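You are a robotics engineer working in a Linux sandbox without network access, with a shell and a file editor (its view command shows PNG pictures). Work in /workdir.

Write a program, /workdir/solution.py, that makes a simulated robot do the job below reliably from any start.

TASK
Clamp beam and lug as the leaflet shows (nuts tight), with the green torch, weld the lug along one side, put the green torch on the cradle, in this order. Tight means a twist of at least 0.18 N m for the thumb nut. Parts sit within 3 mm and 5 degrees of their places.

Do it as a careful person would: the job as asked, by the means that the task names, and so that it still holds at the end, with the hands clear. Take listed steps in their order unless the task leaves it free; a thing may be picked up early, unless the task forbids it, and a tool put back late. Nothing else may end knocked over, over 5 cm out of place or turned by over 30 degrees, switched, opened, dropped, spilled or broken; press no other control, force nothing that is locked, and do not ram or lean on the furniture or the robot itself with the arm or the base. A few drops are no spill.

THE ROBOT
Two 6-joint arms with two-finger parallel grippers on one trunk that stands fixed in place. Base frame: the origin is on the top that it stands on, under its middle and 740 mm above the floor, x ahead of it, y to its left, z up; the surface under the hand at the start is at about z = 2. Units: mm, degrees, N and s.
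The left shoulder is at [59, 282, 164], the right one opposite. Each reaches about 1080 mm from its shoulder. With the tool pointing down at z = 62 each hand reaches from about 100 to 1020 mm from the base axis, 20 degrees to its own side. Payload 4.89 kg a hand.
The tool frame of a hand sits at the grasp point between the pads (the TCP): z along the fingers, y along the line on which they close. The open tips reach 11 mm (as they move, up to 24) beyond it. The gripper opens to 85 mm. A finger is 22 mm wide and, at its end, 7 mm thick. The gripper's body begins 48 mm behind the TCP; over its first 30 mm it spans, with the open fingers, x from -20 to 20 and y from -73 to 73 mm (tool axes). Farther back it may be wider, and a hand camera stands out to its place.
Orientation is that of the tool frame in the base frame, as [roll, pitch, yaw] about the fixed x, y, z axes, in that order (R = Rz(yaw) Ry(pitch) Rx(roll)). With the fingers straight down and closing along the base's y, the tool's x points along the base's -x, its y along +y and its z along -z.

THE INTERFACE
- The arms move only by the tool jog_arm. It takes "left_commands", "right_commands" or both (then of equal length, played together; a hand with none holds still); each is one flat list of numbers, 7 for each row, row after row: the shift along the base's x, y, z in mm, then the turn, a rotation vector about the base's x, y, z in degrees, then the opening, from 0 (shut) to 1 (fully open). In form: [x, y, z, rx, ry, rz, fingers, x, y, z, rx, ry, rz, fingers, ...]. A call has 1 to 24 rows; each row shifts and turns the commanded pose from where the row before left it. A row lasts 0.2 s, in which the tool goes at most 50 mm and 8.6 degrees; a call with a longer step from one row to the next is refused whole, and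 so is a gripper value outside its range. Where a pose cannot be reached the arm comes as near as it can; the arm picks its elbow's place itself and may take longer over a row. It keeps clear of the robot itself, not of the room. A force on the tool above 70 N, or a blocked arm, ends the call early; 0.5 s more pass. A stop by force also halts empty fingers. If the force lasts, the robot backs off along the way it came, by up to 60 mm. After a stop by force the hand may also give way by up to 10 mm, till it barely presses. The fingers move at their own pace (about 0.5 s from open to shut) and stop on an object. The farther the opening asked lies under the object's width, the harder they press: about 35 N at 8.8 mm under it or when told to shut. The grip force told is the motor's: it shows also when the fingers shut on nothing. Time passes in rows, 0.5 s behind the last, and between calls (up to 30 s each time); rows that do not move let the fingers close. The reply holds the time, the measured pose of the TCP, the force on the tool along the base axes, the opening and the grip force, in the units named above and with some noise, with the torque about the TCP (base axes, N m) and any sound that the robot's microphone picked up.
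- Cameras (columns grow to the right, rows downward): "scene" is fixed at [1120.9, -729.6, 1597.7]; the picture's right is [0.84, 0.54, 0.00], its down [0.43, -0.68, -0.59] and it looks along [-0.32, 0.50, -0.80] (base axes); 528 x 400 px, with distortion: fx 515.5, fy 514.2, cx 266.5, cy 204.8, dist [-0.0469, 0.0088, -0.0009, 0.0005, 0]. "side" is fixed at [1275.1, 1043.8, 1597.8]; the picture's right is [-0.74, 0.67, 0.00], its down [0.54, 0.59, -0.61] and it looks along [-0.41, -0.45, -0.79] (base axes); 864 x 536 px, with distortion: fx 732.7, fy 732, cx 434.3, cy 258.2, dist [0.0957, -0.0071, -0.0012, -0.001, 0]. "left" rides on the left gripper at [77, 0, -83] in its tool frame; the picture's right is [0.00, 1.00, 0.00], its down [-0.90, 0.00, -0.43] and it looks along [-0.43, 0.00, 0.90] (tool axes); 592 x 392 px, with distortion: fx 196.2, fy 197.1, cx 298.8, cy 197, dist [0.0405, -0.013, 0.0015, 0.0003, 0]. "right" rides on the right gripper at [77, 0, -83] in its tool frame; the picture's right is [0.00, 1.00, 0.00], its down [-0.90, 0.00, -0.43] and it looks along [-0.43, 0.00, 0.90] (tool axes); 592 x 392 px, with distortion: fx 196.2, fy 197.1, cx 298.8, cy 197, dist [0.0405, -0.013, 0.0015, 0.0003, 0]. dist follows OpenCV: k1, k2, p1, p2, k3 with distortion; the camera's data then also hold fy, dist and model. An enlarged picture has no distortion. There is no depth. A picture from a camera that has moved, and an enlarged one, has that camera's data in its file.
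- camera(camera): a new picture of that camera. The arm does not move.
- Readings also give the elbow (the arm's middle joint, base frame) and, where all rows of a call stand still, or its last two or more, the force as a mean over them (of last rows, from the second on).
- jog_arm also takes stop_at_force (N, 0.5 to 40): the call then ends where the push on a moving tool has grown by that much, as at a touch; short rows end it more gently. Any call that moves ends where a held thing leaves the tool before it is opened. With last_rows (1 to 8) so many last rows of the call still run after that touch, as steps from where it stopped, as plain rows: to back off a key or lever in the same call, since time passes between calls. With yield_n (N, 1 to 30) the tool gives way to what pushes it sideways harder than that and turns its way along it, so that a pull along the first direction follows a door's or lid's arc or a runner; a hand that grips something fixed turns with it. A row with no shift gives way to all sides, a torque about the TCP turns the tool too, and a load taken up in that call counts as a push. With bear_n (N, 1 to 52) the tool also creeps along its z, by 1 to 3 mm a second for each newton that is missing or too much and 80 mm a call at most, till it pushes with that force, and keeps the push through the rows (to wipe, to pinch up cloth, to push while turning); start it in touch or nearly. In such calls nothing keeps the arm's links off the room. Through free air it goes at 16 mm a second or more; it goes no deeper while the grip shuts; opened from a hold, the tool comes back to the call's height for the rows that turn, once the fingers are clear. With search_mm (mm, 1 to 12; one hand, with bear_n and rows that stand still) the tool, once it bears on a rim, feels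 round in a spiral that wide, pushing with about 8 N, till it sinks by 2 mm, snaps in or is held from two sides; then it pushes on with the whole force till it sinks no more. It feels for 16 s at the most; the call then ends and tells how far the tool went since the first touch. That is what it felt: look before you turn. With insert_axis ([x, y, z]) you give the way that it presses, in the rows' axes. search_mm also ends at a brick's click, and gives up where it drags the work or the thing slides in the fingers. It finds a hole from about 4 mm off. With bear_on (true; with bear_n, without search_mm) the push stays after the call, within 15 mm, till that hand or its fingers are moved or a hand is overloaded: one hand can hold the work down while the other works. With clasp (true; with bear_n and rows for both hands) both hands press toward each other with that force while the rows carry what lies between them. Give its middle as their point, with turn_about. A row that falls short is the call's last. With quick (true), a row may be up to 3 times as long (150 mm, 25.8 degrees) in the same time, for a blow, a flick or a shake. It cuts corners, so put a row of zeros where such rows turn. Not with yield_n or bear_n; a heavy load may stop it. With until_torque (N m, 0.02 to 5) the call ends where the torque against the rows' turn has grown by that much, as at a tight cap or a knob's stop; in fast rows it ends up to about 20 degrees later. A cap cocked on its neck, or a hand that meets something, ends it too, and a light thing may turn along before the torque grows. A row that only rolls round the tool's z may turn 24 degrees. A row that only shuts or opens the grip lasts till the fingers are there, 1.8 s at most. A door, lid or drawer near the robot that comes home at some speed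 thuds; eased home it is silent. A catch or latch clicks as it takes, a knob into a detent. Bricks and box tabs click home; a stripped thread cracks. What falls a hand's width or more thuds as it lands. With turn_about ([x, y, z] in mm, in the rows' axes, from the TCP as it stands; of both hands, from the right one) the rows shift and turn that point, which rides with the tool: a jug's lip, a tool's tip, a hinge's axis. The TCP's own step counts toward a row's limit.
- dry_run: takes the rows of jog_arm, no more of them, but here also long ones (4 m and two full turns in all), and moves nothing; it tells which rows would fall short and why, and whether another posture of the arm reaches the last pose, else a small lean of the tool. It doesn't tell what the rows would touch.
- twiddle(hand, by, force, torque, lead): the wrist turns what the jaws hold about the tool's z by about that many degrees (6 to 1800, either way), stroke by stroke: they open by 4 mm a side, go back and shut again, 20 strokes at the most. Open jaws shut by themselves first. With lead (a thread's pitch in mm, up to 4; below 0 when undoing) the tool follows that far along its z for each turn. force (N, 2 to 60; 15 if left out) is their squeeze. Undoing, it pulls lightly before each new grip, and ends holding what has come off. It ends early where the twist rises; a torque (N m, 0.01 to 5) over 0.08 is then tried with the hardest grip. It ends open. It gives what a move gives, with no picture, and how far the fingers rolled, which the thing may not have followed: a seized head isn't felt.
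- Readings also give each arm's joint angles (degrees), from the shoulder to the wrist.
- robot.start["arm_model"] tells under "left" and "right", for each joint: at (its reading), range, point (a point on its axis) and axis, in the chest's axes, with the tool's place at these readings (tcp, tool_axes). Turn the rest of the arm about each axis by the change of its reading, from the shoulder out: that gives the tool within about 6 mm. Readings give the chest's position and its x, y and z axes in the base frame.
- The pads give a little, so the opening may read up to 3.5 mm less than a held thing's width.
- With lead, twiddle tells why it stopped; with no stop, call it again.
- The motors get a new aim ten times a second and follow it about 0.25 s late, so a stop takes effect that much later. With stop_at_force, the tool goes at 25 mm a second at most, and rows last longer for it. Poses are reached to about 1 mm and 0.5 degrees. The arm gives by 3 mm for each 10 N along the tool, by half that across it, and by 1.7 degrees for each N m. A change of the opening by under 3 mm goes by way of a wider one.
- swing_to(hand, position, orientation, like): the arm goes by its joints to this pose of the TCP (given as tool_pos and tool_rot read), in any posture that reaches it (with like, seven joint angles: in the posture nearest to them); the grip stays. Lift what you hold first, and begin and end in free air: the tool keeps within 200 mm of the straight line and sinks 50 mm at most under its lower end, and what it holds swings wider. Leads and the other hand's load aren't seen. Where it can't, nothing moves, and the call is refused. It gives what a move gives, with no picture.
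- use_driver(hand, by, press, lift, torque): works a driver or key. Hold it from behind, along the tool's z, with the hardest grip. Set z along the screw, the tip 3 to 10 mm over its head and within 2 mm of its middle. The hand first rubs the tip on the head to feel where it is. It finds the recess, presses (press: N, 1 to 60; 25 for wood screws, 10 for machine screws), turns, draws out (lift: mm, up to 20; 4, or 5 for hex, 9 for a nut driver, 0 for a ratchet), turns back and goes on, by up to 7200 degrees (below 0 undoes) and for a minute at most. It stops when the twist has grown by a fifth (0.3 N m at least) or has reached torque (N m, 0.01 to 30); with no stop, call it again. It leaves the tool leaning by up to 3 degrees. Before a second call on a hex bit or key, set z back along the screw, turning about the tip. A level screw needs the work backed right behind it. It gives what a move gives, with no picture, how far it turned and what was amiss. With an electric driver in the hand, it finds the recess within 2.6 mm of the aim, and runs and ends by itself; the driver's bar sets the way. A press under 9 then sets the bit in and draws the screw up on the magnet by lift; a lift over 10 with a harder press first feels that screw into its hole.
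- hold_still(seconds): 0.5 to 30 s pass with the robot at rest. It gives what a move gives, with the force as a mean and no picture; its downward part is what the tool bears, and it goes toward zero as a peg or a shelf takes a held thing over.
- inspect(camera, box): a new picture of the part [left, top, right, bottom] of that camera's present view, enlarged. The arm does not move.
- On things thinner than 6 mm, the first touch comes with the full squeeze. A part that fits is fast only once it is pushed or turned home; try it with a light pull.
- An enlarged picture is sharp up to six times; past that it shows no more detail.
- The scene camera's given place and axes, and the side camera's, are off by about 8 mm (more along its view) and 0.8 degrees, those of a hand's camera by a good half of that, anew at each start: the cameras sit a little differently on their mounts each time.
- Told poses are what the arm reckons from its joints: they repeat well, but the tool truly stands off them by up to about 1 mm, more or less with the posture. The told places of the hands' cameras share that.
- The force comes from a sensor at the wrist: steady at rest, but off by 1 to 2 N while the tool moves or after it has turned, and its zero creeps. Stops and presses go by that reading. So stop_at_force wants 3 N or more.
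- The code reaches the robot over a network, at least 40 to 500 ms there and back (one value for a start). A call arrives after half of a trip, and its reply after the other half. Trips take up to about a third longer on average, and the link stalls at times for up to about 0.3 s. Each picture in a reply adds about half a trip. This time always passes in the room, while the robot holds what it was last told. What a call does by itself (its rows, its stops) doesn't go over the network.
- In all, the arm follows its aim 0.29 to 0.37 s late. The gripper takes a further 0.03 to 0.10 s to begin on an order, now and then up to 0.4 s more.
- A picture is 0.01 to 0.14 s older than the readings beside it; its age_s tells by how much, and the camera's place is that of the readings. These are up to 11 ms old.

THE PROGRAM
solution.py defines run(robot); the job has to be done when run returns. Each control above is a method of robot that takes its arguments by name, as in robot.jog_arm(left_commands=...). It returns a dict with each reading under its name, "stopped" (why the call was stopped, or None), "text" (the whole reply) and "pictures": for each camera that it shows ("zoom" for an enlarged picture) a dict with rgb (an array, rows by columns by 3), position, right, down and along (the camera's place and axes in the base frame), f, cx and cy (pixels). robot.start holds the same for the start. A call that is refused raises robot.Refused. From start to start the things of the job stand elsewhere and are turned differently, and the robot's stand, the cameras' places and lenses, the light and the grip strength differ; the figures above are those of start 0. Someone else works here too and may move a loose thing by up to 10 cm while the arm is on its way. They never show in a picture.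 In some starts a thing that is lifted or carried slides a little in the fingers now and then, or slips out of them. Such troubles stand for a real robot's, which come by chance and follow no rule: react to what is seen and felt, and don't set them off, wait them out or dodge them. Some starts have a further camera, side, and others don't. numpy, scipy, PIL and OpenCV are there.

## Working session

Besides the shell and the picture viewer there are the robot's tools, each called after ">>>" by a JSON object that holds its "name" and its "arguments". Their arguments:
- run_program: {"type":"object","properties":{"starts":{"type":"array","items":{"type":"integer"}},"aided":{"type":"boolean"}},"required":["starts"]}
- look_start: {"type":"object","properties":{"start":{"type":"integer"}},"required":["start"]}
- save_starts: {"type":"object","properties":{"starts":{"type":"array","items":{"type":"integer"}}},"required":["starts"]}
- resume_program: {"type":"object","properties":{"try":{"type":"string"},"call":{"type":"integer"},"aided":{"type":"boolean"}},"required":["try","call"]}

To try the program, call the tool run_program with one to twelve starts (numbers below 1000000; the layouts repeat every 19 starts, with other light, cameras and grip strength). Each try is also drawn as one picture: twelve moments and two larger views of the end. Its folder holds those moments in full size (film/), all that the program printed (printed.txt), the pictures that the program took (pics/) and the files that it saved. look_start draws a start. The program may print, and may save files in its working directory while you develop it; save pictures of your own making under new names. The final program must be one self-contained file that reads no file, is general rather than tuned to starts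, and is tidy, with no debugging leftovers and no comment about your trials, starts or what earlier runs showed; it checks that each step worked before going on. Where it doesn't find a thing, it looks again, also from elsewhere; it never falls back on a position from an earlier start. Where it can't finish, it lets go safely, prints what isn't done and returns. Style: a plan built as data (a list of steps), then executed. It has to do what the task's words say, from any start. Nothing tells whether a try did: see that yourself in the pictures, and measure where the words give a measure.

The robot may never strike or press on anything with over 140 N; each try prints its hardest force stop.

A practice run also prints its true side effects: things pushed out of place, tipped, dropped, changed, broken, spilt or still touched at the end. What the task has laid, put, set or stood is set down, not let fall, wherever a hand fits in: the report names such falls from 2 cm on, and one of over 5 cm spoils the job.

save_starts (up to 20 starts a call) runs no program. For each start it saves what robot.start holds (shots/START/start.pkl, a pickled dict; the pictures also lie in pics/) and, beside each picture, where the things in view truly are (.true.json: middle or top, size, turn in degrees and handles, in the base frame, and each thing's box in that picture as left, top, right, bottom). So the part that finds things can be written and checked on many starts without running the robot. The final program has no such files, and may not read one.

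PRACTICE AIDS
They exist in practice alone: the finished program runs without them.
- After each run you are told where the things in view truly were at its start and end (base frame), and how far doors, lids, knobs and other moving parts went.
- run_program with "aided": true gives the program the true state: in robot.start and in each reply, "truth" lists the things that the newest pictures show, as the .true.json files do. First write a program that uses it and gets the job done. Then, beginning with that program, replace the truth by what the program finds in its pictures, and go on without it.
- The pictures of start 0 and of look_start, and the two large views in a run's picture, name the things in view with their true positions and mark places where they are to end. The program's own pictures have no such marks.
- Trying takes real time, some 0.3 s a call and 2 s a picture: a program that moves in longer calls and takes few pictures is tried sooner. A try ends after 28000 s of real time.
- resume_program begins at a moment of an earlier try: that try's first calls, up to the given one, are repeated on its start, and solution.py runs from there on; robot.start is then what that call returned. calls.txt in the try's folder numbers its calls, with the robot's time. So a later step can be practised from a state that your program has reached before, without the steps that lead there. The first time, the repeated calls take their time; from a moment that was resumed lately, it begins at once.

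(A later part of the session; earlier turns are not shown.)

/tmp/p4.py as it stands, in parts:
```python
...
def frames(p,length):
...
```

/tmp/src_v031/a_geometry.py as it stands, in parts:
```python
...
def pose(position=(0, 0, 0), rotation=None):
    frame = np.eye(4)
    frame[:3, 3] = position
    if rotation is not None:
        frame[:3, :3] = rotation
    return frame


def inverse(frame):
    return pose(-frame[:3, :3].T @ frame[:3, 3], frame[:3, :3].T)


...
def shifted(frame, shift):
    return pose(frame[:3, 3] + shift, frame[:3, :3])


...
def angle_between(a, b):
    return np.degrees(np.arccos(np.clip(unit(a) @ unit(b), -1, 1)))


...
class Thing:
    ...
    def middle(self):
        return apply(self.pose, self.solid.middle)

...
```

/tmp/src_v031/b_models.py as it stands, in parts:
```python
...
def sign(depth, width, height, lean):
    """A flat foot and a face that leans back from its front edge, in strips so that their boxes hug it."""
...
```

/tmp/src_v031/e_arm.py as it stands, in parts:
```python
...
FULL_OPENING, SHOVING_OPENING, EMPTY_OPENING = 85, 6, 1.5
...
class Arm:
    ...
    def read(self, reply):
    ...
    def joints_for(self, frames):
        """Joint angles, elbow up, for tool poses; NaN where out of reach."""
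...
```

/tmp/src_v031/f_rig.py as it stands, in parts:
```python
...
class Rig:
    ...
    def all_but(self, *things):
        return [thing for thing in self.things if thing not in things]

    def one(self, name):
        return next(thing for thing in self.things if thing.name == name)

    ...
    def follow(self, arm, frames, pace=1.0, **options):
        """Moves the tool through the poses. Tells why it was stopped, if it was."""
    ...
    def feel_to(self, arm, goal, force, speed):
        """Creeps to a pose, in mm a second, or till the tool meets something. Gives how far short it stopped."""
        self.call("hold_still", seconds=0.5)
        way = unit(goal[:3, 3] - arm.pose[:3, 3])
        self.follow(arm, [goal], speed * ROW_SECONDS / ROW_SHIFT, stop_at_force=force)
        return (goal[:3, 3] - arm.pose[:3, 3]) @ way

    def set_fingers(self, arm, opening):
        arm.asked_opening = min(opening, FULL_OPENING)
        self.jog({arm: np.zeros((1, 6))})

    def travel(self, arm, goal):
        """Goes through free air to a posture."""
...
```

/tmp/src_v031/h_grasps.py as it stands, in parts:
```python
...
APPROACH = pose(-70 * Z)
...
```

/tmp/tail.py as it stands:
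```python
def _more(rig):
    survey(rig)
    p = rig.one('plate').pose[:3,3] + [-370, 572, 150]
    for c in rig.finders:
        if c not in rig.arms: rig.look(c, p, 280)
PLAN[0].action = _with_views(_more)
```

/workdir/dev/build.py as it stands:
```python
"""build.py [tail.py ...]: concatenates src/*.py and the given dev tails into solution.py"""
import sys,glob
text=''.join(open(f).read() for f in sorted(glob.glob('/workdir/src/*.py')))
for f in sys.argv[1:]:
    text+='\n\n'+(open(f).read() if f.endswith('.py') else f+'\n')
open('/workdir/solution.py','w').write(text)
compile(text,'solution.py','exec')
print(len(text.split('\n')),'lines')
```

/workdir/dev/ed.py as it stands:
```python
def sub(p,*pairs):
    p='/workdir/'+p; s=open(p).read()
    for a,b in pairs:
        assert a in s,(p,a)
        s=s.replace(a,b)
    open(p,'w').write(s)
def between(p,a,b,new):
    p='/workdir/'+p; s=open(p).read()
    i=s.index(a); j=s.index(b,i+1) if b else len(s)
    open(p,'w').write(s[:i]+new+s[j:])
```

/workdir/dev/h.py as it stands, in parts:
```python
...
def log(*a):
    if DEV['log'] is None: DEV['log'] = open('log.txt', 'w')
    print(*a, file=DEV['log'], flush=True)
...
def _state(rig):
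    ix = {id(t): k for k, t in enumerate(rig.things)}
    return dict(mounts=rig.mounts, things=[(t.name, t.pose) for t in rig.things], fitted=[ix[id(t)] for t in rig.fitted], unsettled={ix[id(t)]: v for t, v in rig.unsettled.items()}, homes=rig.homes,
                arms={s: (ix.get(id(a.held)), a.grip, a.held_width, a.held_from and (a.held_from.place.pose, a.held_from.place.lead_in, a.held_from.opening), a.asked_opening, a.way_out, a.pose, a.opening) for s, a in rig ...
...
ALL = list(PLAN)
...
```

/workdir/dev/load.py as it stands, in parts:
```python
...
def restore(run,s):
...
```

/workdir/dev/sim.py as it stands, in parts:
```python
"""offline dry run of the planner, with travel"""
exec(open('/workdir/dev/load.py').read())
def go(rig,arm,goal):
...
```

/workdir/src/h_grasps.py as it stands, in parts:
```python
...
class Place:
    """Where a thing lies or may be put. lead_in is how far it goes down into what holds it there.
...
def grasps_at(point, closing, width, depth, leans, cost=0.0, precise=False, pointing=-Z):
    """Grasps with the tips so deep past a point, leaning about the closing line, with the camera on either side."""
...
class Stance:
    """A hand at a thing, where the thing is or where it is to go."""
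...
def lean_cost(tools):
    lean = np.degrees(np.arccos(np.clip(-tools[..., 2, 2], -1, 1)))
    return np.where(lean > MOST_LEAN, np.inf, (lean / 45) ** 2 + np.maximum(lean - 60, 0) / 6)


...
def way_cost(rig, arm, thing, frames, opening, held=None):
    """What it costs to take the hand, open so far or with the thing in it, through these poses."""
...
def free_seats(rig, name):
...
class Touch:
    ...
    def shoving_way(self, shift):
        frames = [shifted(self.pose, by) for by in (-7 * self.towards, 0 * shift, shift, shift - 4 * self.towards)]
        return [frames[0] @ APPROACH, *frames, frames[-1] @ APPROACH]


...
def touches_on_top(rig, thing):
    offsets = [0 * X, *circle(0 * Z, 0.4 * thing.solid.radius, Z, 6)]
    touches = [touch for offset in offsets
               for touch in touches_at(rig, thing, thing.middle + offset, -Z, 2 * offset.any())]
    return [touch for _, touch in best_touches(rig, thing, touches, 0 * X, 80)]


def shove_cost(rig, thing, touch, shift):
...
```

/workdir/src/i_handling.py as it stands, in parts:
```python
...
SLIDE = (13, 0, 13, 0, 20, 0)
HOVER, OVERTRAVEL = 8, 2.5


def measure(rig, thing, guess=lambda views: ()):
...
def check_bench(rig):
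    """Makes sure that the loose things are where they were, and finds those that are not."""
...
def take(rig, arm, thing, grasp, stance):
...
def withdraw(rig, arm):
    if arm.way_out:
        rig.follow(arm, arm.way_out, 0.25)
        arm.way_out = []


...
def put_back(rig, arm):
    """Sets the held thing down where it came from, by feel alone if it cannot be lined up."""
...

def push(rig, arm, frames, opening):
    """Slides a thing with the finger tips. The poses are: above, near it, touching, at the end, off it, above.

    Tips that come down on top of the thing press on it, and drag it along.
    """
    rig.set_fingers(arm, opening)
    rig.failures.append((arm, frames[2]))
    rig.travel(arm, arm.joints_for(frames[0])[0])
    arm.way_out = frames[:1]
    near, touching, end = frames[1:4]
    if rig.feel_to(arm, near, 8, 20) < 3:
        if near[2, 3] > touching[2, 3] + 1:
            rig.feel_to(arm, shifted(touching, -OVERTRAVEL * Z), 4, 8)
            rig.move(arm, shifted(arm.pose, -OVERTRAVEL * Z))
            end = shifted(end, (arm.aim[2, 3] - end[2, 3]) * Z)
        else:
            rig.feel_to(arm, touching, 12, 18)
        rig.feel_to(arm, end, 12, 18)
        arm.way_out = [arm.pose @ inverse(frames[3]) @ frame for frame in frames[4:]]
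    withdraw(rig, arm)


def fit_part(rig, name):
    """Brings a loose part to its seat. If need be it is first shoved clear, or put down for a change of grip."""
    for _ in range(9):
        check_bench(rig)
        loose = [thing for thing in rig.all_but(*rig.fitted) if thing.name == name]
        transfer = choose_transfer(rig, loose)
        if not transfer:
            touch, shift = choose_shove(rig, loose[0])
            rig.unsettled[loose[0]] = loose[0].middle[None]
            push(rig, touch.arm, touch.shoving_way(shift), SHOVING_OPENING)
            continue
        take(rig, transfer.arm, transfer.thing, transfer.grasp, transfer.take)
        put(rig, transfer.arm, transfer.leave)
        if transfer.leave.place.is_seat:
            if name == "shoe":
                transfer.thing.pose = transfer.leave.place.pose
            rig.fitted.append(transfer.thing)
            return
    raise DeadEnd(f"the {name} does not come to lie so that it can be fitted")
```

```bash
cd /workdir && python dev/build.py dev/h.py "LAST=1"; sed -n 415,470p runs/031_start156/calls.txt | awk '{printf "%s %s %s | ", $1,$2,$4}'
```

```text
2319 lines
415 888.9 inspect | 416 889.4 inspect | 417 908.2 jog_arm | 418 911.5 jog_arm | 419 912.7 hold_still | 420 917.6 jog_arm | 421 918.9 hold_still | 422 920.6 jog_arm | 423 921.8 hold_still | 424 923.9 jog_arm | 425 926.5 jog_arm | 426 929.9 jog_arm | 427 930.1 inspect | 428 930.4 inspect | 429 930.8 inspect | 430 931.1 inspect | 431 931.4 inspect | 432 931.8 inspect | 433 932.5 inspect | 434 932.8 inspect | 435 933.1 inspect | 436 933.5 inspect | 437 953.5 jog_arm | 438 956.8 jog_arm | 439 958.0 hold_still | 440 962.9 jog_arm | 441 964.1 hold_still | 442 965.8 jog_arm | 443 967.0 hold_still | 444 969.1 jog_arm | 445 971.8 jog_arm | 446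 975.2 jog_arm | 447 975.5 inspect | 448 975.9 inspect | 449 976.3 inspect | 450 976.7 inspect | 451 977.1 inspect | 452 977.5 inspect | 453 978.0 inspect | 454 978.4 inspect | 455 978.7 inspect | 456 979.1 inspect | 457 985.6 jog_arm | 458 989.5 jog_arm | 459 990.7 hold_still | 460 995.6 jog_arm | 461 996.9 hold_still | 462 998.6 jog_arm | 463 999.8 hold_still | 464 1001.8 jog_arm | 465 1004.5 jog_arm | 466 1008.4 jog_arm | 467 1008.6 inspect | 468 1009.0 inspect | 469 1009.3 inspect | 470 1009.7 inspect | 
```

>>> {"name": "run_program", "arguments": {"starts": [156]}}

```text
start 156: the program ran to its end; ended at 58 s after 30 calls; force stops 0; side effects: none; picture: runs/032_start156/film.png
truly, at the start (base frame, mm): beam shoe middle [659.0, -260.0, 61.0], turned 174.0 degrees; forked strap middle [374.0, -47.0, 24.0], turned -72.0 degrees; beam shoe middle [671.0, -70.0, 60.0], turned -74.0 degrees; forked strap middle [396.0, -198.0, 24.0], turned -148.0 degrees; narrow beam middle [686.0, 89.0, 40.0], turned 97.0 degrees; lifting lug middle [390.0, 410.0, 49.0], turned 90.0 degrees; thumb nut middle [693.0, 439.0, 9.0], turned 23.0 degrees; thumb nut middle [648.0, 283.0, 9.0], turned -74.0 degrees; green torch middle [553.0, 482.0, 63.0], turned 115.0 degrees; cradle top [553.0, 482.0, 69.0], turned 115.0 degrees; weld card middle [191.0, 230.0, 84.0], turned 90.0 degrees; green torch trigger middle [551.0, 502.0, 85.0], slid to -0.0 (shut 0.0, open 5.0); leaflet middle [184.0, -143.0, 133.0], turned 91.0 degrees; bench welder switch middle [296.0, 682.0, 188.0], turned to 90.0 degrees (shut 0.0, open 90.0)
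truly, at the end (base frame, mm): beam shoe middle [659.0, -260.0, 61.0], turned 174.0 degrees; forked strap middle [374.0, -47.0, 24.0], turned -72.0 degrees; beam shoe middle [671.0, -70.0, 60.0], turned -74.0 degrees; forked strap middle [396.0, -198.0, 24.0], turned -148.0 degrees; narrow beam middle [686.0, 89.0, 40.0], turned 97.0 degrees; lifting lug middle [390.0, 410.0, 49.0], turned 90.0 degrees; thumb nut middle [693.0, 439.0, 9.0], turned 23.0 degrees; thumb nut middle [648.0, 283.0, 9.0], turned -74.0 degrees; green torch middle [553.0, 482.0, 63.0], turned 115.0 degrees; cradle top [553.0, 482.0, 69.0], turned 115.0 degrees; leaflet middle [184.0, -143.0, 133.0], turned 91.0 degrees; weld card middle [191.0, 230.0, 84.0], turned 90.0 degrees
truly, parts that move: green torch trigger slides from 0 (shut) to 5 (open) mm: -0 at the start, -0 to -0 on the way, -0 at the end; bench welder switch turns from 0 (shut) to 90 (open) degrees: 90 at the start, 90 to 90 on the way, 90 at the end
```

```bash
cd /workdir && sed -n 370,416p runs/031_start156/calls.txt | awk '{printf "%s %s %s | ", $1,$2,$4}'; cat > dev/mkstate.py <<'E'
"""mkstate.py surveyrun step: a state with everything before that step seated"""
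exec(open('/workdir/dev/load.py').read())
run,step=sys.argv[1],int(sys.argv[2])
s=pickle.load(open(f'/workdir/runs/{run}/state1.pkl','rb')); rig=restore(run,s)
names=('shoe','shoe','beam','strap','strap','nut','nut','lug')
for name in names[:step-1]:
    t=next(t for t in rig.all_but(*rig.fitted) if t.name==name); t.pose=shifted(free_seats(rig,name)[0].pose,-7*Z*(name=='nut')); rig.fitted.append(t)
s['things']=[(t.name,t.pose) for t in rig.things]; s['fitted']=[rig.things.index(t) for t in rig.fitted]
t=next(t for t in rig.all_but(*rig.fitted) if t.name==names[step-1]); s['unsettled']={rig.things.index(t):t.middle[None]+[[10,-20,60]]}; s['call']=int(sys.argv[3])
pickle.dump(s,open(f'/workdir/runs/{run}/state{step}.pkl','wb'))
E
python dev/mkstate.py 032_start156 8 406; python dev/build.py dev/h.py "RESUME=('032_start156',8); LAST=9"
```

```text
370 700.7 jog_arm | 371 764.6 twiddle | 372 831.2 twiddle | 373 832.5 jog_arm | 374 835.2 jog_arm | 375 836.4 hold_still | 376 836.6 inspect | 377 837.0 inspect | 378 837.4 inspect | 379 837.9 inspect | 380 841.2 jog_arm | 381 841.5 inspect | 382 841.9 inspect | 383 842.2 inspect | 384 842.6 inspect | 385 842.9 inspect | 386 843.3 inspect | 387 845.5 jog_arm | 388 849.4 jog_arm | 389 850.6 hold_still | 390 850.9 inspect | 391 851.2 inspect | 392 851.6 inspect | 393 852.0 inspect | 394 854.0 jog_arm | 395 855.2 hold_still | 396 860.0 jog_arm | 397 861.3 jog_arm | 398 864.4 jog_arm | 399 865.7 hold_still | 400 866.1 inspect | 401 866.5 inspect | 402 866.8 inspect | 403 877.9 jog_arm | 404 878.7 jog_arm | 405 880.0 jog_arm | 406 885.4 jog_arm | 407 885.6 inspect | 408 885.9 inspect | 409 886.3 inspect | 410 886.6 inspect | 411 887.0 inspect | 412 887.5 inspect | 413 888.1 inspect | 414 888.5 inspect | 415 888.9 inspect | 416 889.4 inspect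 | 2319 lines
```

>>> {"name": "resume_program", "arguments": {"try": "031_start156", "call": 406}}

```text
start 156: the program ran to its end; ended at 1352 s after 238 calls; force stops 0; side effects: none; picture: runs/033_start156/film.png
truly, at the start (base frame, mm): beam shoe middle [659.0, -260.0, 61.0], turned 174.0 degrees; forked strap middle [374.0, -47.0, 24.0], turned -72.0 degrees; beam shoe middle [671.0, -70.0, 60.0], turned -74.0 degrees; forked strap middle [396.0, -198.0, 24.0], turned -148.0 degrees; narrow beam middle [686.0, 89.0, 40.0], turned 97.0 degrees; lifting lug middle [390.0, 410.0, 49.0], turned 90.0 degrees; thumb nut middle [693.0, 439.0, 9.0], turned 23.0 degrees; thumb nut middle [648.0, 283.0, 9.0], turned -74.0 degrees; green torch middle [553.0, 482.0, 63.0], turned 115.0 degrees; cradle top [553.0, 482.0, 69.0], turned 115.0 degrees; weld card middle [191.0, 230.0, 84.0], turned 90.0 degrees; green torch trigger middle [551.0, 502.0, 85.0], slid to -0.0 (shut 0.0, open 5.0); leaflet middle [184.0, -143.0, 133.0], turned 91.0 degrees; bench welder switch middle [296.0, 682.0, 188.0], turned to 90.0 degrees (shut 0.0, open 90.0)
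truly, at the end (base frame, mm): beam shoe middle [490.0, 256.0, 89.0], turned 89.0 degrees; forked strap middle [490.0, 230.0, 151.0], turned 90.0 degrees; beam shoe middle [490.0, 44.0, 89.0], turned -89.0 degrees; forked strap middle [489.0, 71.0, 151.0], turned -89.0 degrees; narrow beam middle [489.0, 150.0, 92.0], turned 90.0 degrees; lifting lug middle [489.0, 150.0, 173.0], turned -91.0 degrees; thumb nut middle [490.0, 30.0, 149.0], turned 37.0 degrees; thumb nut middle [490.0, 270.0, 149.0], turned -55.0 degrees; green torch middle [553.0, 483.0, 63.0], turned 115.0 degrees; cradle top [553.0, 482.0, 69.0], turned 115.0 degrees; weld card middle [223.0, 235.0, 84.0], turned 79.0 degrees; green torch trigger middle [552.0, 502.0, 85.0], slid to -0.0 (shut 0.0, open 5.0); leaflet middle [184.0, -143.0, 133.0], turned 91.0 degrees
truly, parts that move: green torch trigger slides from 0 (shut) to 5 (open) mm: -0 at the start, -0 to -0 on the way, -0 at the end; bench welder switch turns from 0 (shut) to 90 (open) degrees: 90 at the start, 90 to 90 on the way, 90 at the end
set the lug into the forks: the lug slipped out of the fingers
```

```bash
cd /workdir; grep -v "take/\|measure\|line_up\|travel" runs/033_start156/log.txt | cut -c1-230 | grep -v "^ B\|^ M" | head -90
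```

```text
STEP 8 set the lug into the forks (call 407, 1s)
 find card True 6 views [220.5 234.9   0. ] h-10.7 t0.0 0.74/1007 1s
 find lug True 10 views [429.7 345.6  16.3] h-4.6 t89.0 0.85/1026 7s
 PLAN lug SHOVE [433. 386.  17.]
 PLAN DRAG left c0 by [ 17. -17.  -0.] at [435. 387.  51.] lean 5 63s
  418 922.4s push/set_fingers l [318.8 277.0 448.2] e[-0.1 0.0 0.0] F[1.7 -1.0 0.3] T[0.25 0.27 -0.02] o6.0 g0.0
  421 931.6s push/feel_to l [436.0 386.4 57.7] e[0.9 -0.5 -0.0] F[-0.2 0.0 -0.3] T[0.01 -0.02 -0.02] o6.0 g0.2
  423 935.4s push/feel_to l [435.7 386.4 48.9] e[0.6 -0.5 0.7] F[0.2 0.6 1.8] T[-0.04 0.08 0.01] o6.0 g0.0
  424 936.9s push/move l [436.2 386.6 48.6] e[0.5 0.2 2.2] F[-0.6 -0.5 7.7] T[0.03 0.18 0.02] o6.0 g0.0
  426 940.8s push/feel_to l [452.6 369.5 45.9] e[0.5 -0.5 -0.8] F[0.2 0.0 0.0] T[0.0 0.04 -0.01] o6.0 g0.0
  427 943.5s push/withdraw l [459.0 370.6 119.1] e[0.6 -0.5 -0.5] F[0.4 0.0 -0.2] T[-0.01 0.06 -0.02] o6.0 g0.0
 find lug True 10 views [434.7 343.6   7.8] h-5.2 t89.4 0.87/910 0s
 PLAN lug SHOVE [438. 384.   8.]
 PLAN DRAG left c0 by [140.   0.  -0.] at [450. 381.  37.] lean 35 55s
  439 981.5s push/set_fingers l [319.4 276.3 448.0] e[0.6 -0.4 -0.5] F[0.9 -0.9 -0.4] T[0.16 0.15 0.01] o6.0 g0.0
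  442 992.0s push/feel_to l [449.7 381.7 43.2] e[-0.5 0.5 -0.7] F[0.1 0.4 0.3] T[-0.06 -0.01 0.04] o6.0 g0.0
  444 995.6s push/feel_to l [449.9 381.9 36.7] e[-0.3 0.7 2.3] F[-0.4 -0.3 0.6] T[0.03 -0.04 -0.03] o6.0 g0.0 stopped in row 8 (left hand): the force on the tool changed by as much as was asked; the commanded pose now lies on the 
  445 997.1s push/move l [450.0 381.8 36.6] e[0.1 -0.1 2.4] F[-1.5 -0.2 6.5] T[-0.01 0.0 -0.02] o6.0 g0.1
  447 1003.6s push/feel_to l [519.6 381.3 34.8] e[-0.4 -0.3 0.2] F[-0.4 0.0 -0.2] T[0.0 -0.03 -0.02] o6.0 g0.2
  448 1008.9s push/feel_to l [589.9 381.0 34.5] e[-0.2 -0.3 -0.1] F[0.3 0.1 0.1] T[-0.01 0.04 0.02] o6.0 g0.1
  449 1011.6s push/withdraw l [628.9 370.2 95.7] e[0.0 -0.3 -0.0] F[0.3 0.2 -0.4] T[-0.01 0.08 0.02] o6.0 g0.0
 find lug True 10 views [450.4 343.4   5. ] h-3.7 t90.5 0.91/997 6s
 PLAN lug SHOVE [453. 384.   5.]
 PLAN DRAG left c0 by [140.   0.  -0.] at [468. 380.  32.] lean 48 92s
  461 1050.3s push/set_fingers l [319.3 277.1 448.2] e[0.5 0.3 -0.3] F[0.4 -1.7 -1.7] T[0.29 0.07 0.05] o6.0 g0.0
  464 1059.7s push/feel_to l [467.7 379.8 39.5] e[-0.5 -0.5 0.4] F[0.3 -0.1 0.0] T[0.02 0.03 -0.01] o6.0 g0.0
  466 1063.0s push/feel_to l [467.8 379.7 33.2] e[-0.4 -0.6 3.6] F[-0.4 0.4 1.2] T[-0.06 -0.03 0.04] o6.0 g0.0 stopped in row 7 (left hand): the force on the tool changed by as much as was asked; the commanded pose now lies on the
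  467 1064.5s push/move l [468.0 379.7 33.0] e[0.2 0.0 2.3] F[-1.7 0.8 7.6] T[-0.09 0.09 0.06] o6.0 g0.1
  469 1071.0s push/feel_to l [537.8 379.2 30.6] e[-0.2 -0.9 -0.4] F[-0.7 -0.1 -0.8] T[0.03 0.0 -0.02] o6.0 g0.1
  470 1076.3s push/feel_to l [607.8 379.2 30.7] e[-0.4 -1.1 -0.3] F[0.5 0.2 0.0] T[-0.02 0.07 0.02] o6.0 g0.1
  471 1079.0s push/withdraw l [658.3 364.1 80.7] e[0.2 -1.4 -0.7] F[0.4 -0.3 -0.2] T[0.03 0.07 -0.04] o6.0 g0.1
 find lug True 10 views [465.5 343.1   3.1] h-2.5 t89.5 0.93/1058 7s
 PLAN lug [467. 384.   3.] left w64 STOP to [630.8 -49.5   3. ] h-44.9 t90.0 cost 22.6 (4.4 2.8) lean 1 0 4s
  495 1121.0s check_hold/set_fingers l [467.2 380.5 73.7] e[0.0 0.0 -0.1] F[0.3 0.5 -0.3] T[-0.06 0.02 -0.01] o0.0 g25.4
  496 1122.3s check_hold/set_fingers l [467.2 380.5 73.7] e[0.0 0.0 -0.1] F[0.2 0.4 -0.4] T[-0.05 0.02 -0.01] o6.0 g0.0
!! set the lug into the forks: the lug slipped out of the fingers
 find lug True 10 views [466.5 341.6   3.1] h-0.9 t89.3 0.92/1058 6s
 PLAN lug [467. 383.   4.] left w64 STOP to [630.8 -49.5   3. ] h-44.9 t90.0 cost 22.5 (4.3 2.8) lean 1 0 4s
  537 1184.1s lower/move l [657.7 -21.7 24.0] e[0.1 -0.1 -0.5] F[0.5 -0.6 -1.3] T[0.12 0.07 -0.01] o64.0 g30.5
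  538 1185.3s lower/feel_to l [657.7 -21.7 24.0] e[0.0 0.0 0.0] F[0.6 -0.5 -1.3] T[0.09 0.08 0.0] o64.0 g30.4
  539 1187.6s lower/feel_to l [657.9 -21.9 19.8] e[0.3 -0.3 2.8] F[0.9 0.9 2.0] T[-0.13 0.09 0.02] o64.0 g30.6
  540 1189.3s let_go/set_fingers l [657.8 -21.9 19.8] e[0.2 -0.2 2.4] F[-0.3 0.5 -0.5] T[-0.07 -0.04 0.01] o85.2 g0.0
  541 1192.0s let_go/withdraw l [657.7 -21.9 89.2] e[-0.3 -0.1 -0.6] F[0.0 -0.1 -1.0] T[0.02 0.01 -0.02] o85.2 g0.1
 find lug True 10 views [631.  -49.4   3.2] h-44.8 t90.1 0.88/1634 0s
 PLAN lug [660. -20.   3.] left w64 STOP to [389.6 408.9   8. ] h90.0 t0.0 cost 10.4 (3.5 1.5) lean 45 45 1s
  583 1256.4s lower/move l [407.3 408.6 76.7] e[-0.5 -0.3 -0.5] F[-1.0 3.4 -1.0] T[-0.51 -0.29 0.35] o64.0 g30.8
  584 1257.6s lower/feel_to l [407.3 408.6 76.8] e[0.0 0.0 0.0] F[-1.1 3.8 -1.0] T[-0.55 -0.29 0.39] o64.0 g31.0
  585 1262.2s lower/feel_to l [407.7 408.6 53.7] e[-0.1 -0.3 2.0] F[-0.2 -0.1 1.0] T[0.11 0.09 0.0] o64.0 g30.7 stopped in row 18 (left hand): the force on the tool changed by as much as was asked; the commanded pose now lies on t
  586 1263.5s let_go/set_fingers l [407.7 408.6 53.6] e[0.0 0.0 -0.1] F[0.2 0.1 -0.3] T[-0.02 0.05 0.02] o85.2 g0.0
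  587 1266.2s let_go/withdraw l [457.6 409.3 102.7] e[0.5 0.1 -0.6] F[-0.2 -0.3 -0.4] T[0.01 0.03 -0.04] o85.2 g0.0
 find lug True 10 views [388.3 409.3   7.7] h90.7 t0.3 0.73/1184 0s
 PLAN lug [389. 409.  49.] left w6  to [489.6 149.4 132. ] h-89.9 t0.0 cost 0.5 (0.2 0.3) lean 0 0 1s
  634 1333.9s lower/move l [489.1 150.6 262.3] e[-0.0 0.8 0.2] F[2.8 -1.2 -0.5] T[0.37 0.4 -0.09] o6.0 g29.9
  635 1335.1s lower/feel_to l [489.2 150.5 262.4] e[0.0 0.0 0.0] F[2.7 -1.5 0.0] T[0.41 0.41 -0.09] o6.0 g29.9
  636 1340.0s lower/feel_to l [489.1 150.4 234.9] e[-0.0 0.5 0.5] F[0.1 0.1 -1.5] T[-0.02 0.04 0.02] o6.0 g30.1
  637 1344.8s lower/feel_to l [489.1 150.3 209.3] e[-0.0 0.4 2.6] F[0.0 0.9 -0.1] T[-0.1 0.02 0.02] o6.0 g30.1
  638 1346.5s let_go/set_fingers l [489.0 150.4 208.5] e[-0.1 0.4 1.4] F[0.1 0.4 -0.8] T[-0.05 0.0 0.0] o69.6 g0.1
  639 1349.2s let_go/withdraw l [489.3 150.1 280.3] e[0.4 -0.1 1.0] F[0.1 0.4 -0.9] T[-0.06 0.01 -0.01] o69.6 g0.2
END call 644 660s
```

```bash
cd /workdir && python - <<'E'
import sys; sys.path.insert(0,'dev')
from ed import *
between('src/i_handling.py','def push(rig','def fit_part(','''def drag(rig, arm, shift):
    """Lets the finger tips down on a thing, and keeps them lightly pressed on it through a shift."""
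    count, unloaded = int(np.linalg.norm(shift) / 8) + 1, arm.force[2]
    for share in [0] * 5 + [1 / count] * count:
        rise = np.clip((arm.force[2] - unloaded - DRAG_PRESS) * ARM_GIVE, -3, 3)
        if rig.follow(arm, [shifted(arm.aim, share * shift + rise * Z)], stop_at_force=16):
            return


def push(rig, arm, frames, opening):
    """Slides a thing with the finger tips. The poses are: above, near it, touching, at the end, off it, above."""
    rig.set_fingers(arm, opening)
    rig.failures.append((arm, frames[2]))
    rig.travel(arm, arm.joints_for(frames[0])[0])
    arm.way_out = frames[:1]
    near, touching, end = frames[1:4]
    if rig.feel_to(arm, near, 8, 20) < 3:
        if near[2, 3] > touching[2, 3] + 1:
            drag(rig, arm, end[:3, 3] - touching[:3, 3])
        else:
            rig.feel_to(arm, touching, 12, 18)
            rig.feel_to(arm, end, 12, 18)
        arm.way_out = [arm.pose @ inverse(end) @ frame for frame in frames[4:]]
    withdraw(rig, arm)


''')
sub('src/i_handling.py',("HOVER, OVERTRAVEL = 8, 2.5\n","HOVER, OVERTRAVEL = 8, 2.5\nDRAG_PRESS, ARM_GIVE = 10, 0.3\n"))
E
cat > dev/x5.py <<'E'
def fit_part(rig,name):
    lug=rig.one('lug')
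    for k in range(2):
        check_bench(rig)
        touch=touches_on_top(rig,lug)[0]; shift=[np.array([40.,0,0]),np.array([90.,-5,0])][k]
        log('cost',shove_cost(rig,lug,touch,shift),angle_between(touch.pose[:3,2],-Z))
        rig.unsettled[lug]=lug.middle+np.outer(np.linspace(0,1,5),shift)
        push(rig,touch.arm,touch.shoving_way(shift),SHOVING_OPENING)
    check_bench(rig)
    # ring grasp
    arm=rig.arms['left']
    gs=[g for s in (1,-1) for g in grasps_at((21*s,0,53),X,22,0,(45,-45))]
    best=None
    for g in gs:
        z=g.pose[:3,2]; up=-np.sign(z[1])*Y   # the face the hand comes from
        x=g.pose[:3,0]; low=x*-np.sign(x@up)*11
        g.pose[:3,3]+=-low-1.5*up
        tool=lug.pose@g.pose
        c=lean_cost(tool)+way_cost(rig,arm,lug,[tool,tool@APPROACH],34)
        log('ring',c,tool[:3,3])
        if best is None or c<best[0]: best=c,g
    g=best[1]
    take(rig,arm,lug,g,Stance(0,Place(lug.pose,15),34,30*Z))
    put_back(rig,arm)
ALL[8].action=fit_part
ATTEMPTS=1
E
python dev/build.py dev/h.py dev/x5.py "RESUME=('032_start156',8); LAST=9"
```

```text
2352 lines
```

>>> {"name": "resume_program", "arguments": {"try": "031_start156", "call": 406}}

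```text
start 156: the program ran to its end; ended at 1037 s after 73 calls; force stops 0; side effects: lw card is still touched; lw torch is still touched; picture: runs/034_start156/film.png
truly, at the start (base frame, mm): beam shoe middle [659.0, -260.0, 61.0], turned 174.0 degrees; forked strap middle [374.0, -47.0, 24.0], turned -72.0 degrees; beam shoe middle [671.0, -70.0, 60.0], turned -74.0 degrees; forked strap middle [396.0, -198.0, 24.0], turned -148.0 degrees; narrow beam middle [686.0, 89.0, 40.0], turned 97.0 degrees; lifting lug middle [390.0, 410.0, 49.0], turned 90.0 degrees; thumb nut middle [693.0, 439.0, 9.0], turned 23.0 degrees; thumb nut middle [648.0, 283.0, 9.0], turned -74.0 degrees; green torch middle [553.0, 482.0, 63.0], turned 115.0 degrees; cradle top [553.0, 482.0, 69.0], turned 115.0 degrees; weld card middle [191.0, 230.0, 84.0], turned 90.0 degrees; green torch trigger middle [551.0, 502.0, 85.0], slid to -0.0 (shut 0.0, open 5.0); leaflet middle [184.0, -143.0, 133.0], turned 91.0 degrees; bench welder switch middle [296.0, 682.0, 188.0], turned to 90.0 degrees (shut 0.0, open 90.0)
truly, at the end (base frame, mm): beam shoe middle [490.0, 256.0, 89.0], turned 89.0 degrees; forked strap middle [490.0, 230.0, 151.0], turned 89.0 degrees; beam shoe middle [490.0, 44.0, 89.0], turned -91.0 degrees; forked strap middle [490.0, 71.0, 151.0], turned -90.0 degrees; narrow beam middle [489.0, 150.0, 92.0], turned 90.0 degrees; lifting lug middle [526.0, 382.0, 3.0], turned -1.0 degrees; thumb nut middle [490.0, 30.0, 149.0], turned 35.0 degrees; thumb nut middle [490.0, 270.0, 149.0], turned -55.0 degrees; green torch middle [557.0, 486.0, 63.0], turned 115.0 degrees; cradle top [553.0, 482.0, 69.0], turned 115.0 degrees; green torch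 trigger middle [555.0, 505.0, 85.0], slid to -0.0 (shut 0.0, open 5.0); green torch lead middle [533.0, 725.0, 17.0]; bench welder switch middle [296.0, 682.0, 188.0], turned to 90.0 degrees (shut 0.0, open 90.0); weld card middle [239.0, 233.0, 90.0], turned 78.0 degrees; leaflet middle [184.0, -143.0, 133.0], turned 91.0 degrees
truly, parts that move: green torch trigger slides from 0 (shut) to 5 (open) mm: -0 at the start, -0 to -0 on the way, -0 at the end; bench welder switch turns from 0 (shut) to 90 (open) degrees: 90 at the start, 90 to 90 on the way, 90 at the end
set the lug into the forks: the left arm did not arrive (None)
Not done: set the lug into the forks
```

```bash
cd /workdir; cut -c1-200 runs/034_start156/log.txt | grep -v "^ B\|travel" | sed 's/T\[[^]]*\]//' | head -90
```

```text
STEP 8 set the lug into the forks (call 407, 1s)
 find card True 6 views [220.6 234.9   0. ] h-10.7 t0.0 0.74/1007 1s
 find lug True 10 views [429.7 345.7  16.4] h-4.6 t89.0 0.85/1027 8s
cost 0.04992057062919075 4.999999999999919
  418 922.9s push/set_fingers l [318.8 277.0 448.2] e[-0.1 0.0 0.0] F[1.7 -1.3 0.5]  o6.0 g0.0
  421 932.0s push/feel_to l [436.2 386.2 57.9] e[1.1 -0.8 0.1] F[-0.1 0.0 0.2]  o6.0 g0.2
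  422 933.5s push/drag l [436.1 386.3 55.1] e[0.8 -0.6 0.3] F[-0.2 0.4 0.2]  o6.0 g0.1
  423 935.0s push/drag l [436.3 386.3 51.4] e[0.9 -0.5 -0.4] F[-0.2 -0.1 -0.4]  o6.0 g0.1
  424 936.5s push/drag l [436.2 386.2 49.3] e[0.7 -0.5 0.5] F[0.0 -0.1 1.3]  o6.0 g0.0
  425 938.0s push/drag l [436.2 386.5 48.9] e[0.6 -0.1 2.7] F[1.3 -0.9 8.0]  o5.6 g0.1
  426 939.4s push/drag l [436.8 386.6 48.4] e[1.1 -0.0 2.5] F[-0.8 -0.9 10.8]  o5.6 g0.0
  427 941.0s push/drag l [442.5 386.7 45.3] e[-0.0 0.1 -1.2] F[-0.2 0.2 -0.3]  o6.0 g0.0
  428 942.4s push/drag l [449.2 386.6 42.0] e[-0.0 -0.0 -1.3] F[0.2 0.4 0.6]  o6.0 g0.0
  429 944.0s push/drag l [456.0 386.6 39.0] e[0.1 -0.0 -1.2] F[0.3 -0.3 -0.1]  o6.0 g0.1
  430 945.4s push/drag l [462.3 386.6 36.5] e[-0.3 -0.0 -0.5] F[-0.5 0.0 0.0]  o6.0 g0.1
  431 946.9s push/drag l [469.4 386.6 33.3] e[0.2 -0.0 -0.7] F[0.1 -0.3 -0.2]  o6.0 g0.0
  432 948.4s push/drag l [475.6 386.4 31.0] e[-0.3 -0.2 0.1] F[-1.1 -0.6 2.8]  o6.0 g0.1
  433 951.1s push/withdraw l [481.2 387.7 103.8] e[-0.6 -0.2 -0.9] F[0.5 0.3 -0.3]  o6.0 g0.0
 find lug True 10 views [435.5 344.8   7.9] h-2.7 t89.1 0.88/909 0s
cost 0.6118143357609678 35.0
  445 977.0s push/set_fingers l [318.4 276.8 447.3] e[-0.3 0.0 -1.1] F[1.2 -0.3 -0.5]  o6.0 g0.0
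  448 987.6s push/feel_to l [449.3 383.3 43.4] e[0.0 0.7 -0.8] F[0.4 -0.1 -0.1]  o6.0 g0.0
  449 989.1s push/drag l [448.9 383.1 39.9] e[-0.4 0.4 -1.2] F[-0.5 0.3 0.1]  o6.0 g0.1
  450 990.6s push/drag l [449.1 383.2 37.0] e[-0.1 0.5 -1.0] F[0.3 0.3 0.0]  o6.0 g0.1
  451 992.1s push/drag l [449.2 383.2 36.5] e[0.0 0.4 1.7] F[0.7 -0.8 6.0]  o6.0 g0.3
  452 993.5s push/drag l [449.3 383.3 36.4] e[0.1 0.4 2.5] F[-1.5 0.3 9.9]  o6.0 g0.1
  453 995.0s push/drag l [449.3 383.3 36.4] e[0.1 0.4 2.1] F[-2.1 0.4 9.7]  o6.0 g0.1
  454 996.5s push/drag l [455.1 382.6 36.1] e[-1.6 0.0 1.6] F[-3.8 0.0 9.0]  o6.0 g0.0
  455 998.0s push/drag l [463.0 381.9 34.7] e[-1.0 -0.3 0.2] F[-2.1 -0.1 7.0]  o6.0 g0.1
  456 999.5s push/drag l [470.9 381.8 34.4] e[-0.4 0.1 0.7] F[-3.6 0.1 9.9]  o6.0 g0.4
  457 1001.0s push/drag l [478.3 381.2 32.7] e[-0.5 -0.1 -1.1] F[-1.9 0.5 3.0]  o6.0 g0.1
  458 1002.5s push/drag l [485.6 381.1 32.7] e[-0.6 0.2 1.2] F[-4.3 0.7 10.4]  o6.0 g0.1
  459 1004.0s push/drag l [493.5 380.8 32.8] e[-0.1 0.3 0.9] F[-4.1 0.4 11.3]  o6.0 g0.0
  460 1005.5s push/drag l [501.2 380.5 32.8] e[0.1 0.4 0.4] F[-3.1 0.3 7.4]  o6.0 g0.1
  461 1007.0s push/drag l [508.5 380.4 32.5] e[-0.1 0.6 0.8] F[-4.8 0.5 11.7]  o6.0 g0.1
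  462 1008.5s push/drag l [516.3 379.5 32.7] e[0.2 0.1 0.3] F[-4.0 1.1 10.5]  o6.0 g0.1
  463 1009.9s push/drag l [524.0 379.3 32.7] e[0.4 0.3 0.1] F[-4.4 -0.1 10.9]  o6.0 g0.0
  464 1011.4s push/drag l [531.8 378.8 33.0] e[0.6 0.1 0.1] F[-3.2 0.5 6.6]  o6.0 g0.0
  465 1013.0s push/drag l [538.9 378.4 32.7] e[0.1 0.1 0.8] F[-4.2 0.0 10.9]  o6.0 g0.0
  466 1015.7s push/withdraw l [578.8 367.2 91.3] e[1.0 -0.6 -2.6] F[0.1 -0.6 -0.4]  o6.0 g0.1
 find lug True 10 views [524.5 340.8   3. ] h-1.3 t89.4 0.93/1131 7s
ring inf [546.91 402.83  27.56]
ring inf [546.91 402.83  27.56]
ring inf [546.96 403.36 -20.1 ]
ring inf [546.96 403.36 -20.1 ]
ring inf [504.92 403.77  27.53]
ring inf [504.92 403.77  27.53]
ring inf [504.97 404.29 -20.13]
ring inf [504.97 404.29 -20.13]
  478 1032.2s take/set_fingers l [319.8 276.8 445.9] e[0.9 0.1 -2.3] F[0.4 -2.2 -1.7]  o34.0 g0.1
!! set the lug into the forks: the left arm did not arrive (None)
!! Not done: set the lug into the forks
END call 479 165s
```

```bash
cd /workdir && sed -i 's/DRAG_PRESS, ARM_GIVE = 10, 0.3/DRAG_PRESS, ARM_GIVE = 10, 0.25/' src/i_handling.py && cp /tmp/solution_v031.py solution.py; export OMP_NUM_THREADS=1; (timeout 500 python dev/audit.py "range(1007,1400,8)" q > /tmp/a1.txt 2>&1 &) ; timeout 500 python dev/audit.py "[k for k in range(1000,1200) if k%8!=7]" q > /tmp/a2.txt 2>&1; sleep 1; while pgrep -f audit.py >/dev/null; do sleep 2; done; for n in lug nut strap shoe beam; do echo $n $(cat /tmp/a[12].txt | grep " $n " | grep -c OK) $(cat /tmp/a[12].txt | grep " $n " | grep -c FAIL); done; grep -h FAIL /tmp/a[12].txt | cut -c1-110
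```

```text
lug 30 20
nut 49 1
strap 49 1
shoe 49 1
beam 25 0
FAIL 1007 026_start114 s8 lug [-36.  98.  75.] dn[-1.  -0.3  0.1] 2s n0 | 
FAIL 1031 020_start90 s8 lug [27. 38. 80.] dn[-0.8  0.   0.7] 2s n0 | 
FAIL 1063 026_start120 s8 lug [-66.  89.  59.] dn[-0.  -0.9  0.4] 2s n0 | 
FAIL 1071 026_start124 s8 lug [ 27.  67. 102.] dn[ 0.9  0.  -0.4] 3s n0 | 
FAIL 1079 026_start115 s8 lug [-56.  14.  45.] dn[ 0. -1.  0.] 1s n0 | 
FAIL 1135 020_start90 s8 lug [-56. 190.  33.] dn[ 0.2 -0.8 -0.5] 2s n0 | 
FAIL 1151 026_start124 s8 lug [-121.  240.   22.] dn[-0.6  0.8  0. ] 1s n0 | 
FAIL 1167 026_start120 s8 lug [-62. 237.  19.] dn[ 0.1 -1.  -0.3] 0s n0 | 
FAIL 1175 026_start122 s8 lug [-123.  214.   19.] dn[-0.2 -0.9 -0.3] 0s n0 | 
FAIL 1199 026_start122 s8 lug [-63. 222.  17.] dn[-0.   0.9 -0.3] 0s n0 | 
FAIL 1207 026_start123 s8 lug [-52. 201.  25.] dn[-0.6  0.8  0.3] 1s n0 | 
FAIL 1231 026_start120 s8 lug [-119.  270.   24.] dn[-0.4  0.8  0.4] 1s n0 | 
FAIL 1247 020_start89 s8 lug [-81. 241.  24.] dn[ 0.  -0.9 -0.5] 0s n0 | 
FAIL 1279 026_start115 s8 lug [26. 54. 93.] dn[-0.8 -0.  -0.6] 2s n0 | 
FAIL 1319 026_start120 s8 lug [-36.  88.  83.] dn[ 0.   0.2 -1. ] 3s n0 | 
FAIL 1351 026_start118 s8 lug [-28.  69. 103.] dn[ 1.  -0.  -0.1] 2s n0 | 
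FAIL 1367 020_start93 s8 lug [-35.  66.  74.] dn[ 1.  -0.2  0. ] 2s n0 | 
FAIL 1375 026_start115 s8 lug [  4. 198.  30.] dn[-0.4 -0.8 -0.4] 1s n0 | 
FAIL 1383 026_start117 s8 lug [-62. 116.  50.] dn[ 0.1 -1.  -0.1] 1s n0 | 
FAIL 1391 026_start122 s8 lug [-44. 254.  30.] dn[0.6 0.7 0.5] 1s n0 | 
FAIL 1004 026_start124 s5 strap [-129. -129.   17.] dn[-0.5 -0.   0.9] 1s n0 | 
FAIL 1072 026_start125 s1 shoe [  33. -262.   29.] dn[ 0.8 -0.   0.6] 2s n0 | 
FAIL 1173 026_start117 s6 nut [ 113. -122.   14.] dn[ 0.  1. -0.] 3s n0 | 
```

View /workdir/runs/031_start152/film.png

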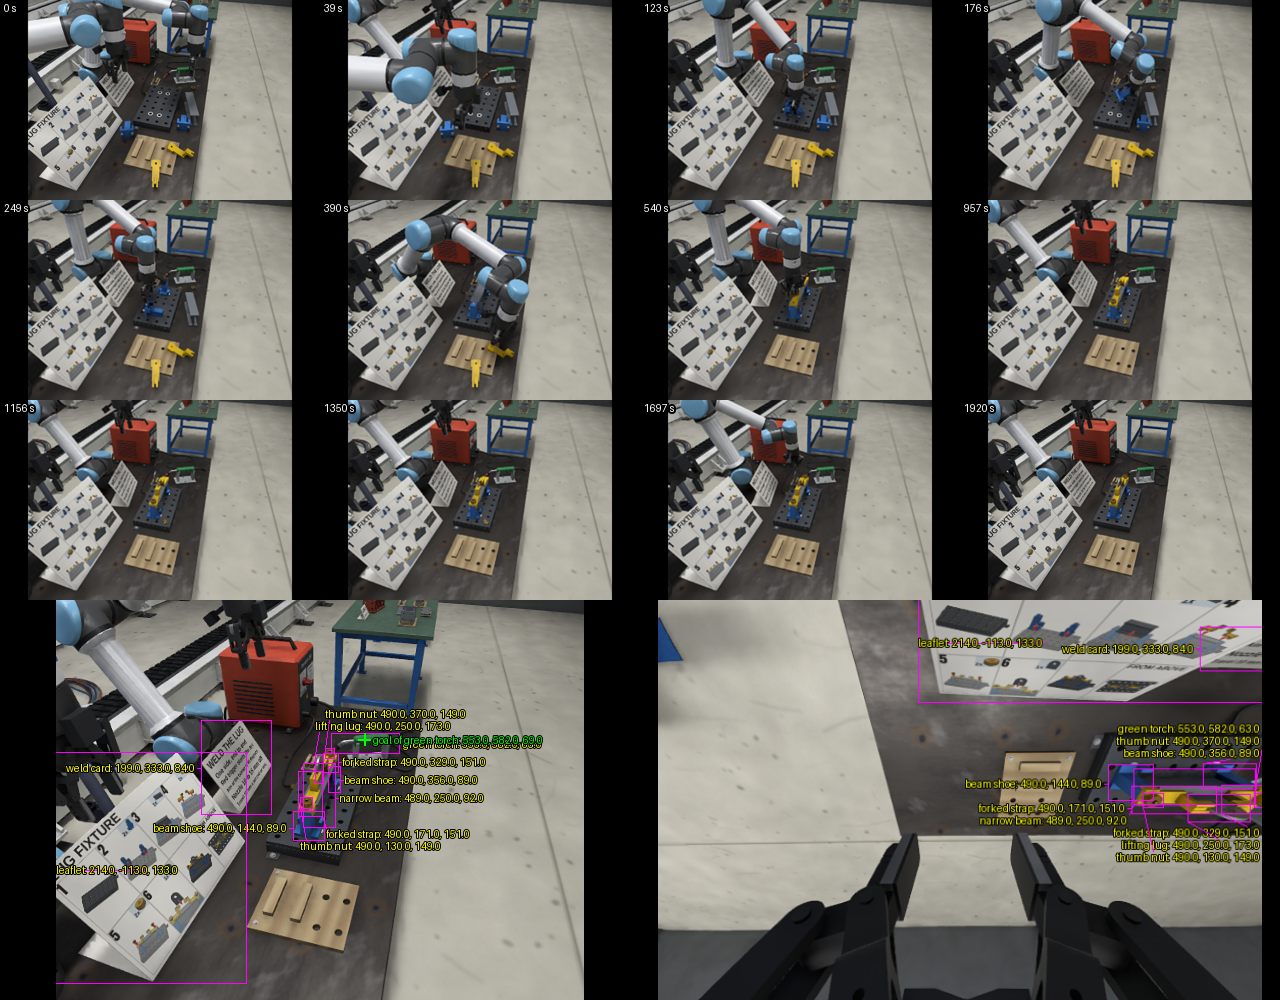

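```bash
cd /workdir && export OMP_NUM_THREADS=1; (timeout 1100 python dev/audit.py "[1063,1079,1135,1151,1167,1175,1007,1319,1004,1173,1071]" > /tmp/a1.txt 2>&1 &) ; (timeout 1100 python dev/audit.py "[1199,1207,1231,1247,1375,1383,1391,1031,1367,1072,1279,1351]" > /tmp/a2.txt 2>&1 &); sleep 570; cat /tmp/a[12].txt | cut -c1-330
```

```text
OK   1063 026_start120 s8 lug [-66.  89.  59.] dn[-0.  -0.9  0.4] 134s n1 | DRAG c0 left [   0. -140.    0.] lean 5
OK   1079 026_start115 s8 lug [-56.  14.  45.] dn[ 0. -1.  0.] 122s n1 | DRAG c0 left [ -54. -129.   -0.] lean 20
OK   1135 020_start90 s8 lug [-56. 190.  33.] dn[ 0.2 -0.8 -0.5] 67s n1 | DRAG c0 left [129.  54.  -0.] lean 5
OK   1151 026_start124 s8 lug [-121.  240.   22.] dn[-0.6  0.8  0. ] 67s n1 | DRAG c0 left [-19.  46.  -0.] lean 20
OK   1167 026_start120 s8 lug [-62. 237.  19.] dn[ 0.1 -1.  -0.3] 62s n1 | DRAG c0 left [140.   0.   0.] lean 5
OK   1175 026_start122 s8 lug [-123.  214.   19.] dn[-0.2 -0.9 -0.3] 50s n1 | DRAG c0 left [-10. -10.  -0.] lean 5
OK   1199 026_start122 s8 lug [-63. 222.  17.] dn[-0.   0.9 -0.3] 52s n1 | DRAG c0 left [46. 19. -0.] lean 5
OK   1207 026_start123 s8 lug [-52. 201.  25.] dn[-0.6  0.8  0.3] 36s n1 | DRAG c0 left [129.  53.  -0.] lean 5
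OK   1231 026_start120 s8 lug [-119.  270.   24.] dn[-0.4  0.8  0.4] 55s n1 | DRAG c0 left [-0. 50.  0.] lean 35
OK   1247 020_start89 s8 lug [-81. 241.  24.] dn[ 0.  -0.9 -0.5] 64s n1 | DRAG c0 left [140.  -0.  -0.] lean 5
OK   1375 026_start115 s8 lug [  4. 198.  30.] dn[-0.4 -0.8 -0.4] 78s n1 | DRAG c0 left [140.  -0.  -0.] lean 5
OK   1383 026_start117 s8 lug [-62. 116.  50.] dn[ 0.1 -1.  -0.1] 98s n1 | DRAG c0 left [34. 83. -0.] lean 20
OK   1391 026_start122 s8 lug [-44. 254.  30.] dn[0.6 0.7 0.5] 65s n1 | DRAG c0 left [  0. -50.  -0.] lean 5
OK   1031 020_start90 s8 lug [27. 38. 80.] dn[-0.8  0.   0.7] 51s n1 | DRAG c0 left [ 64. -64.  -0.] lean 35
```

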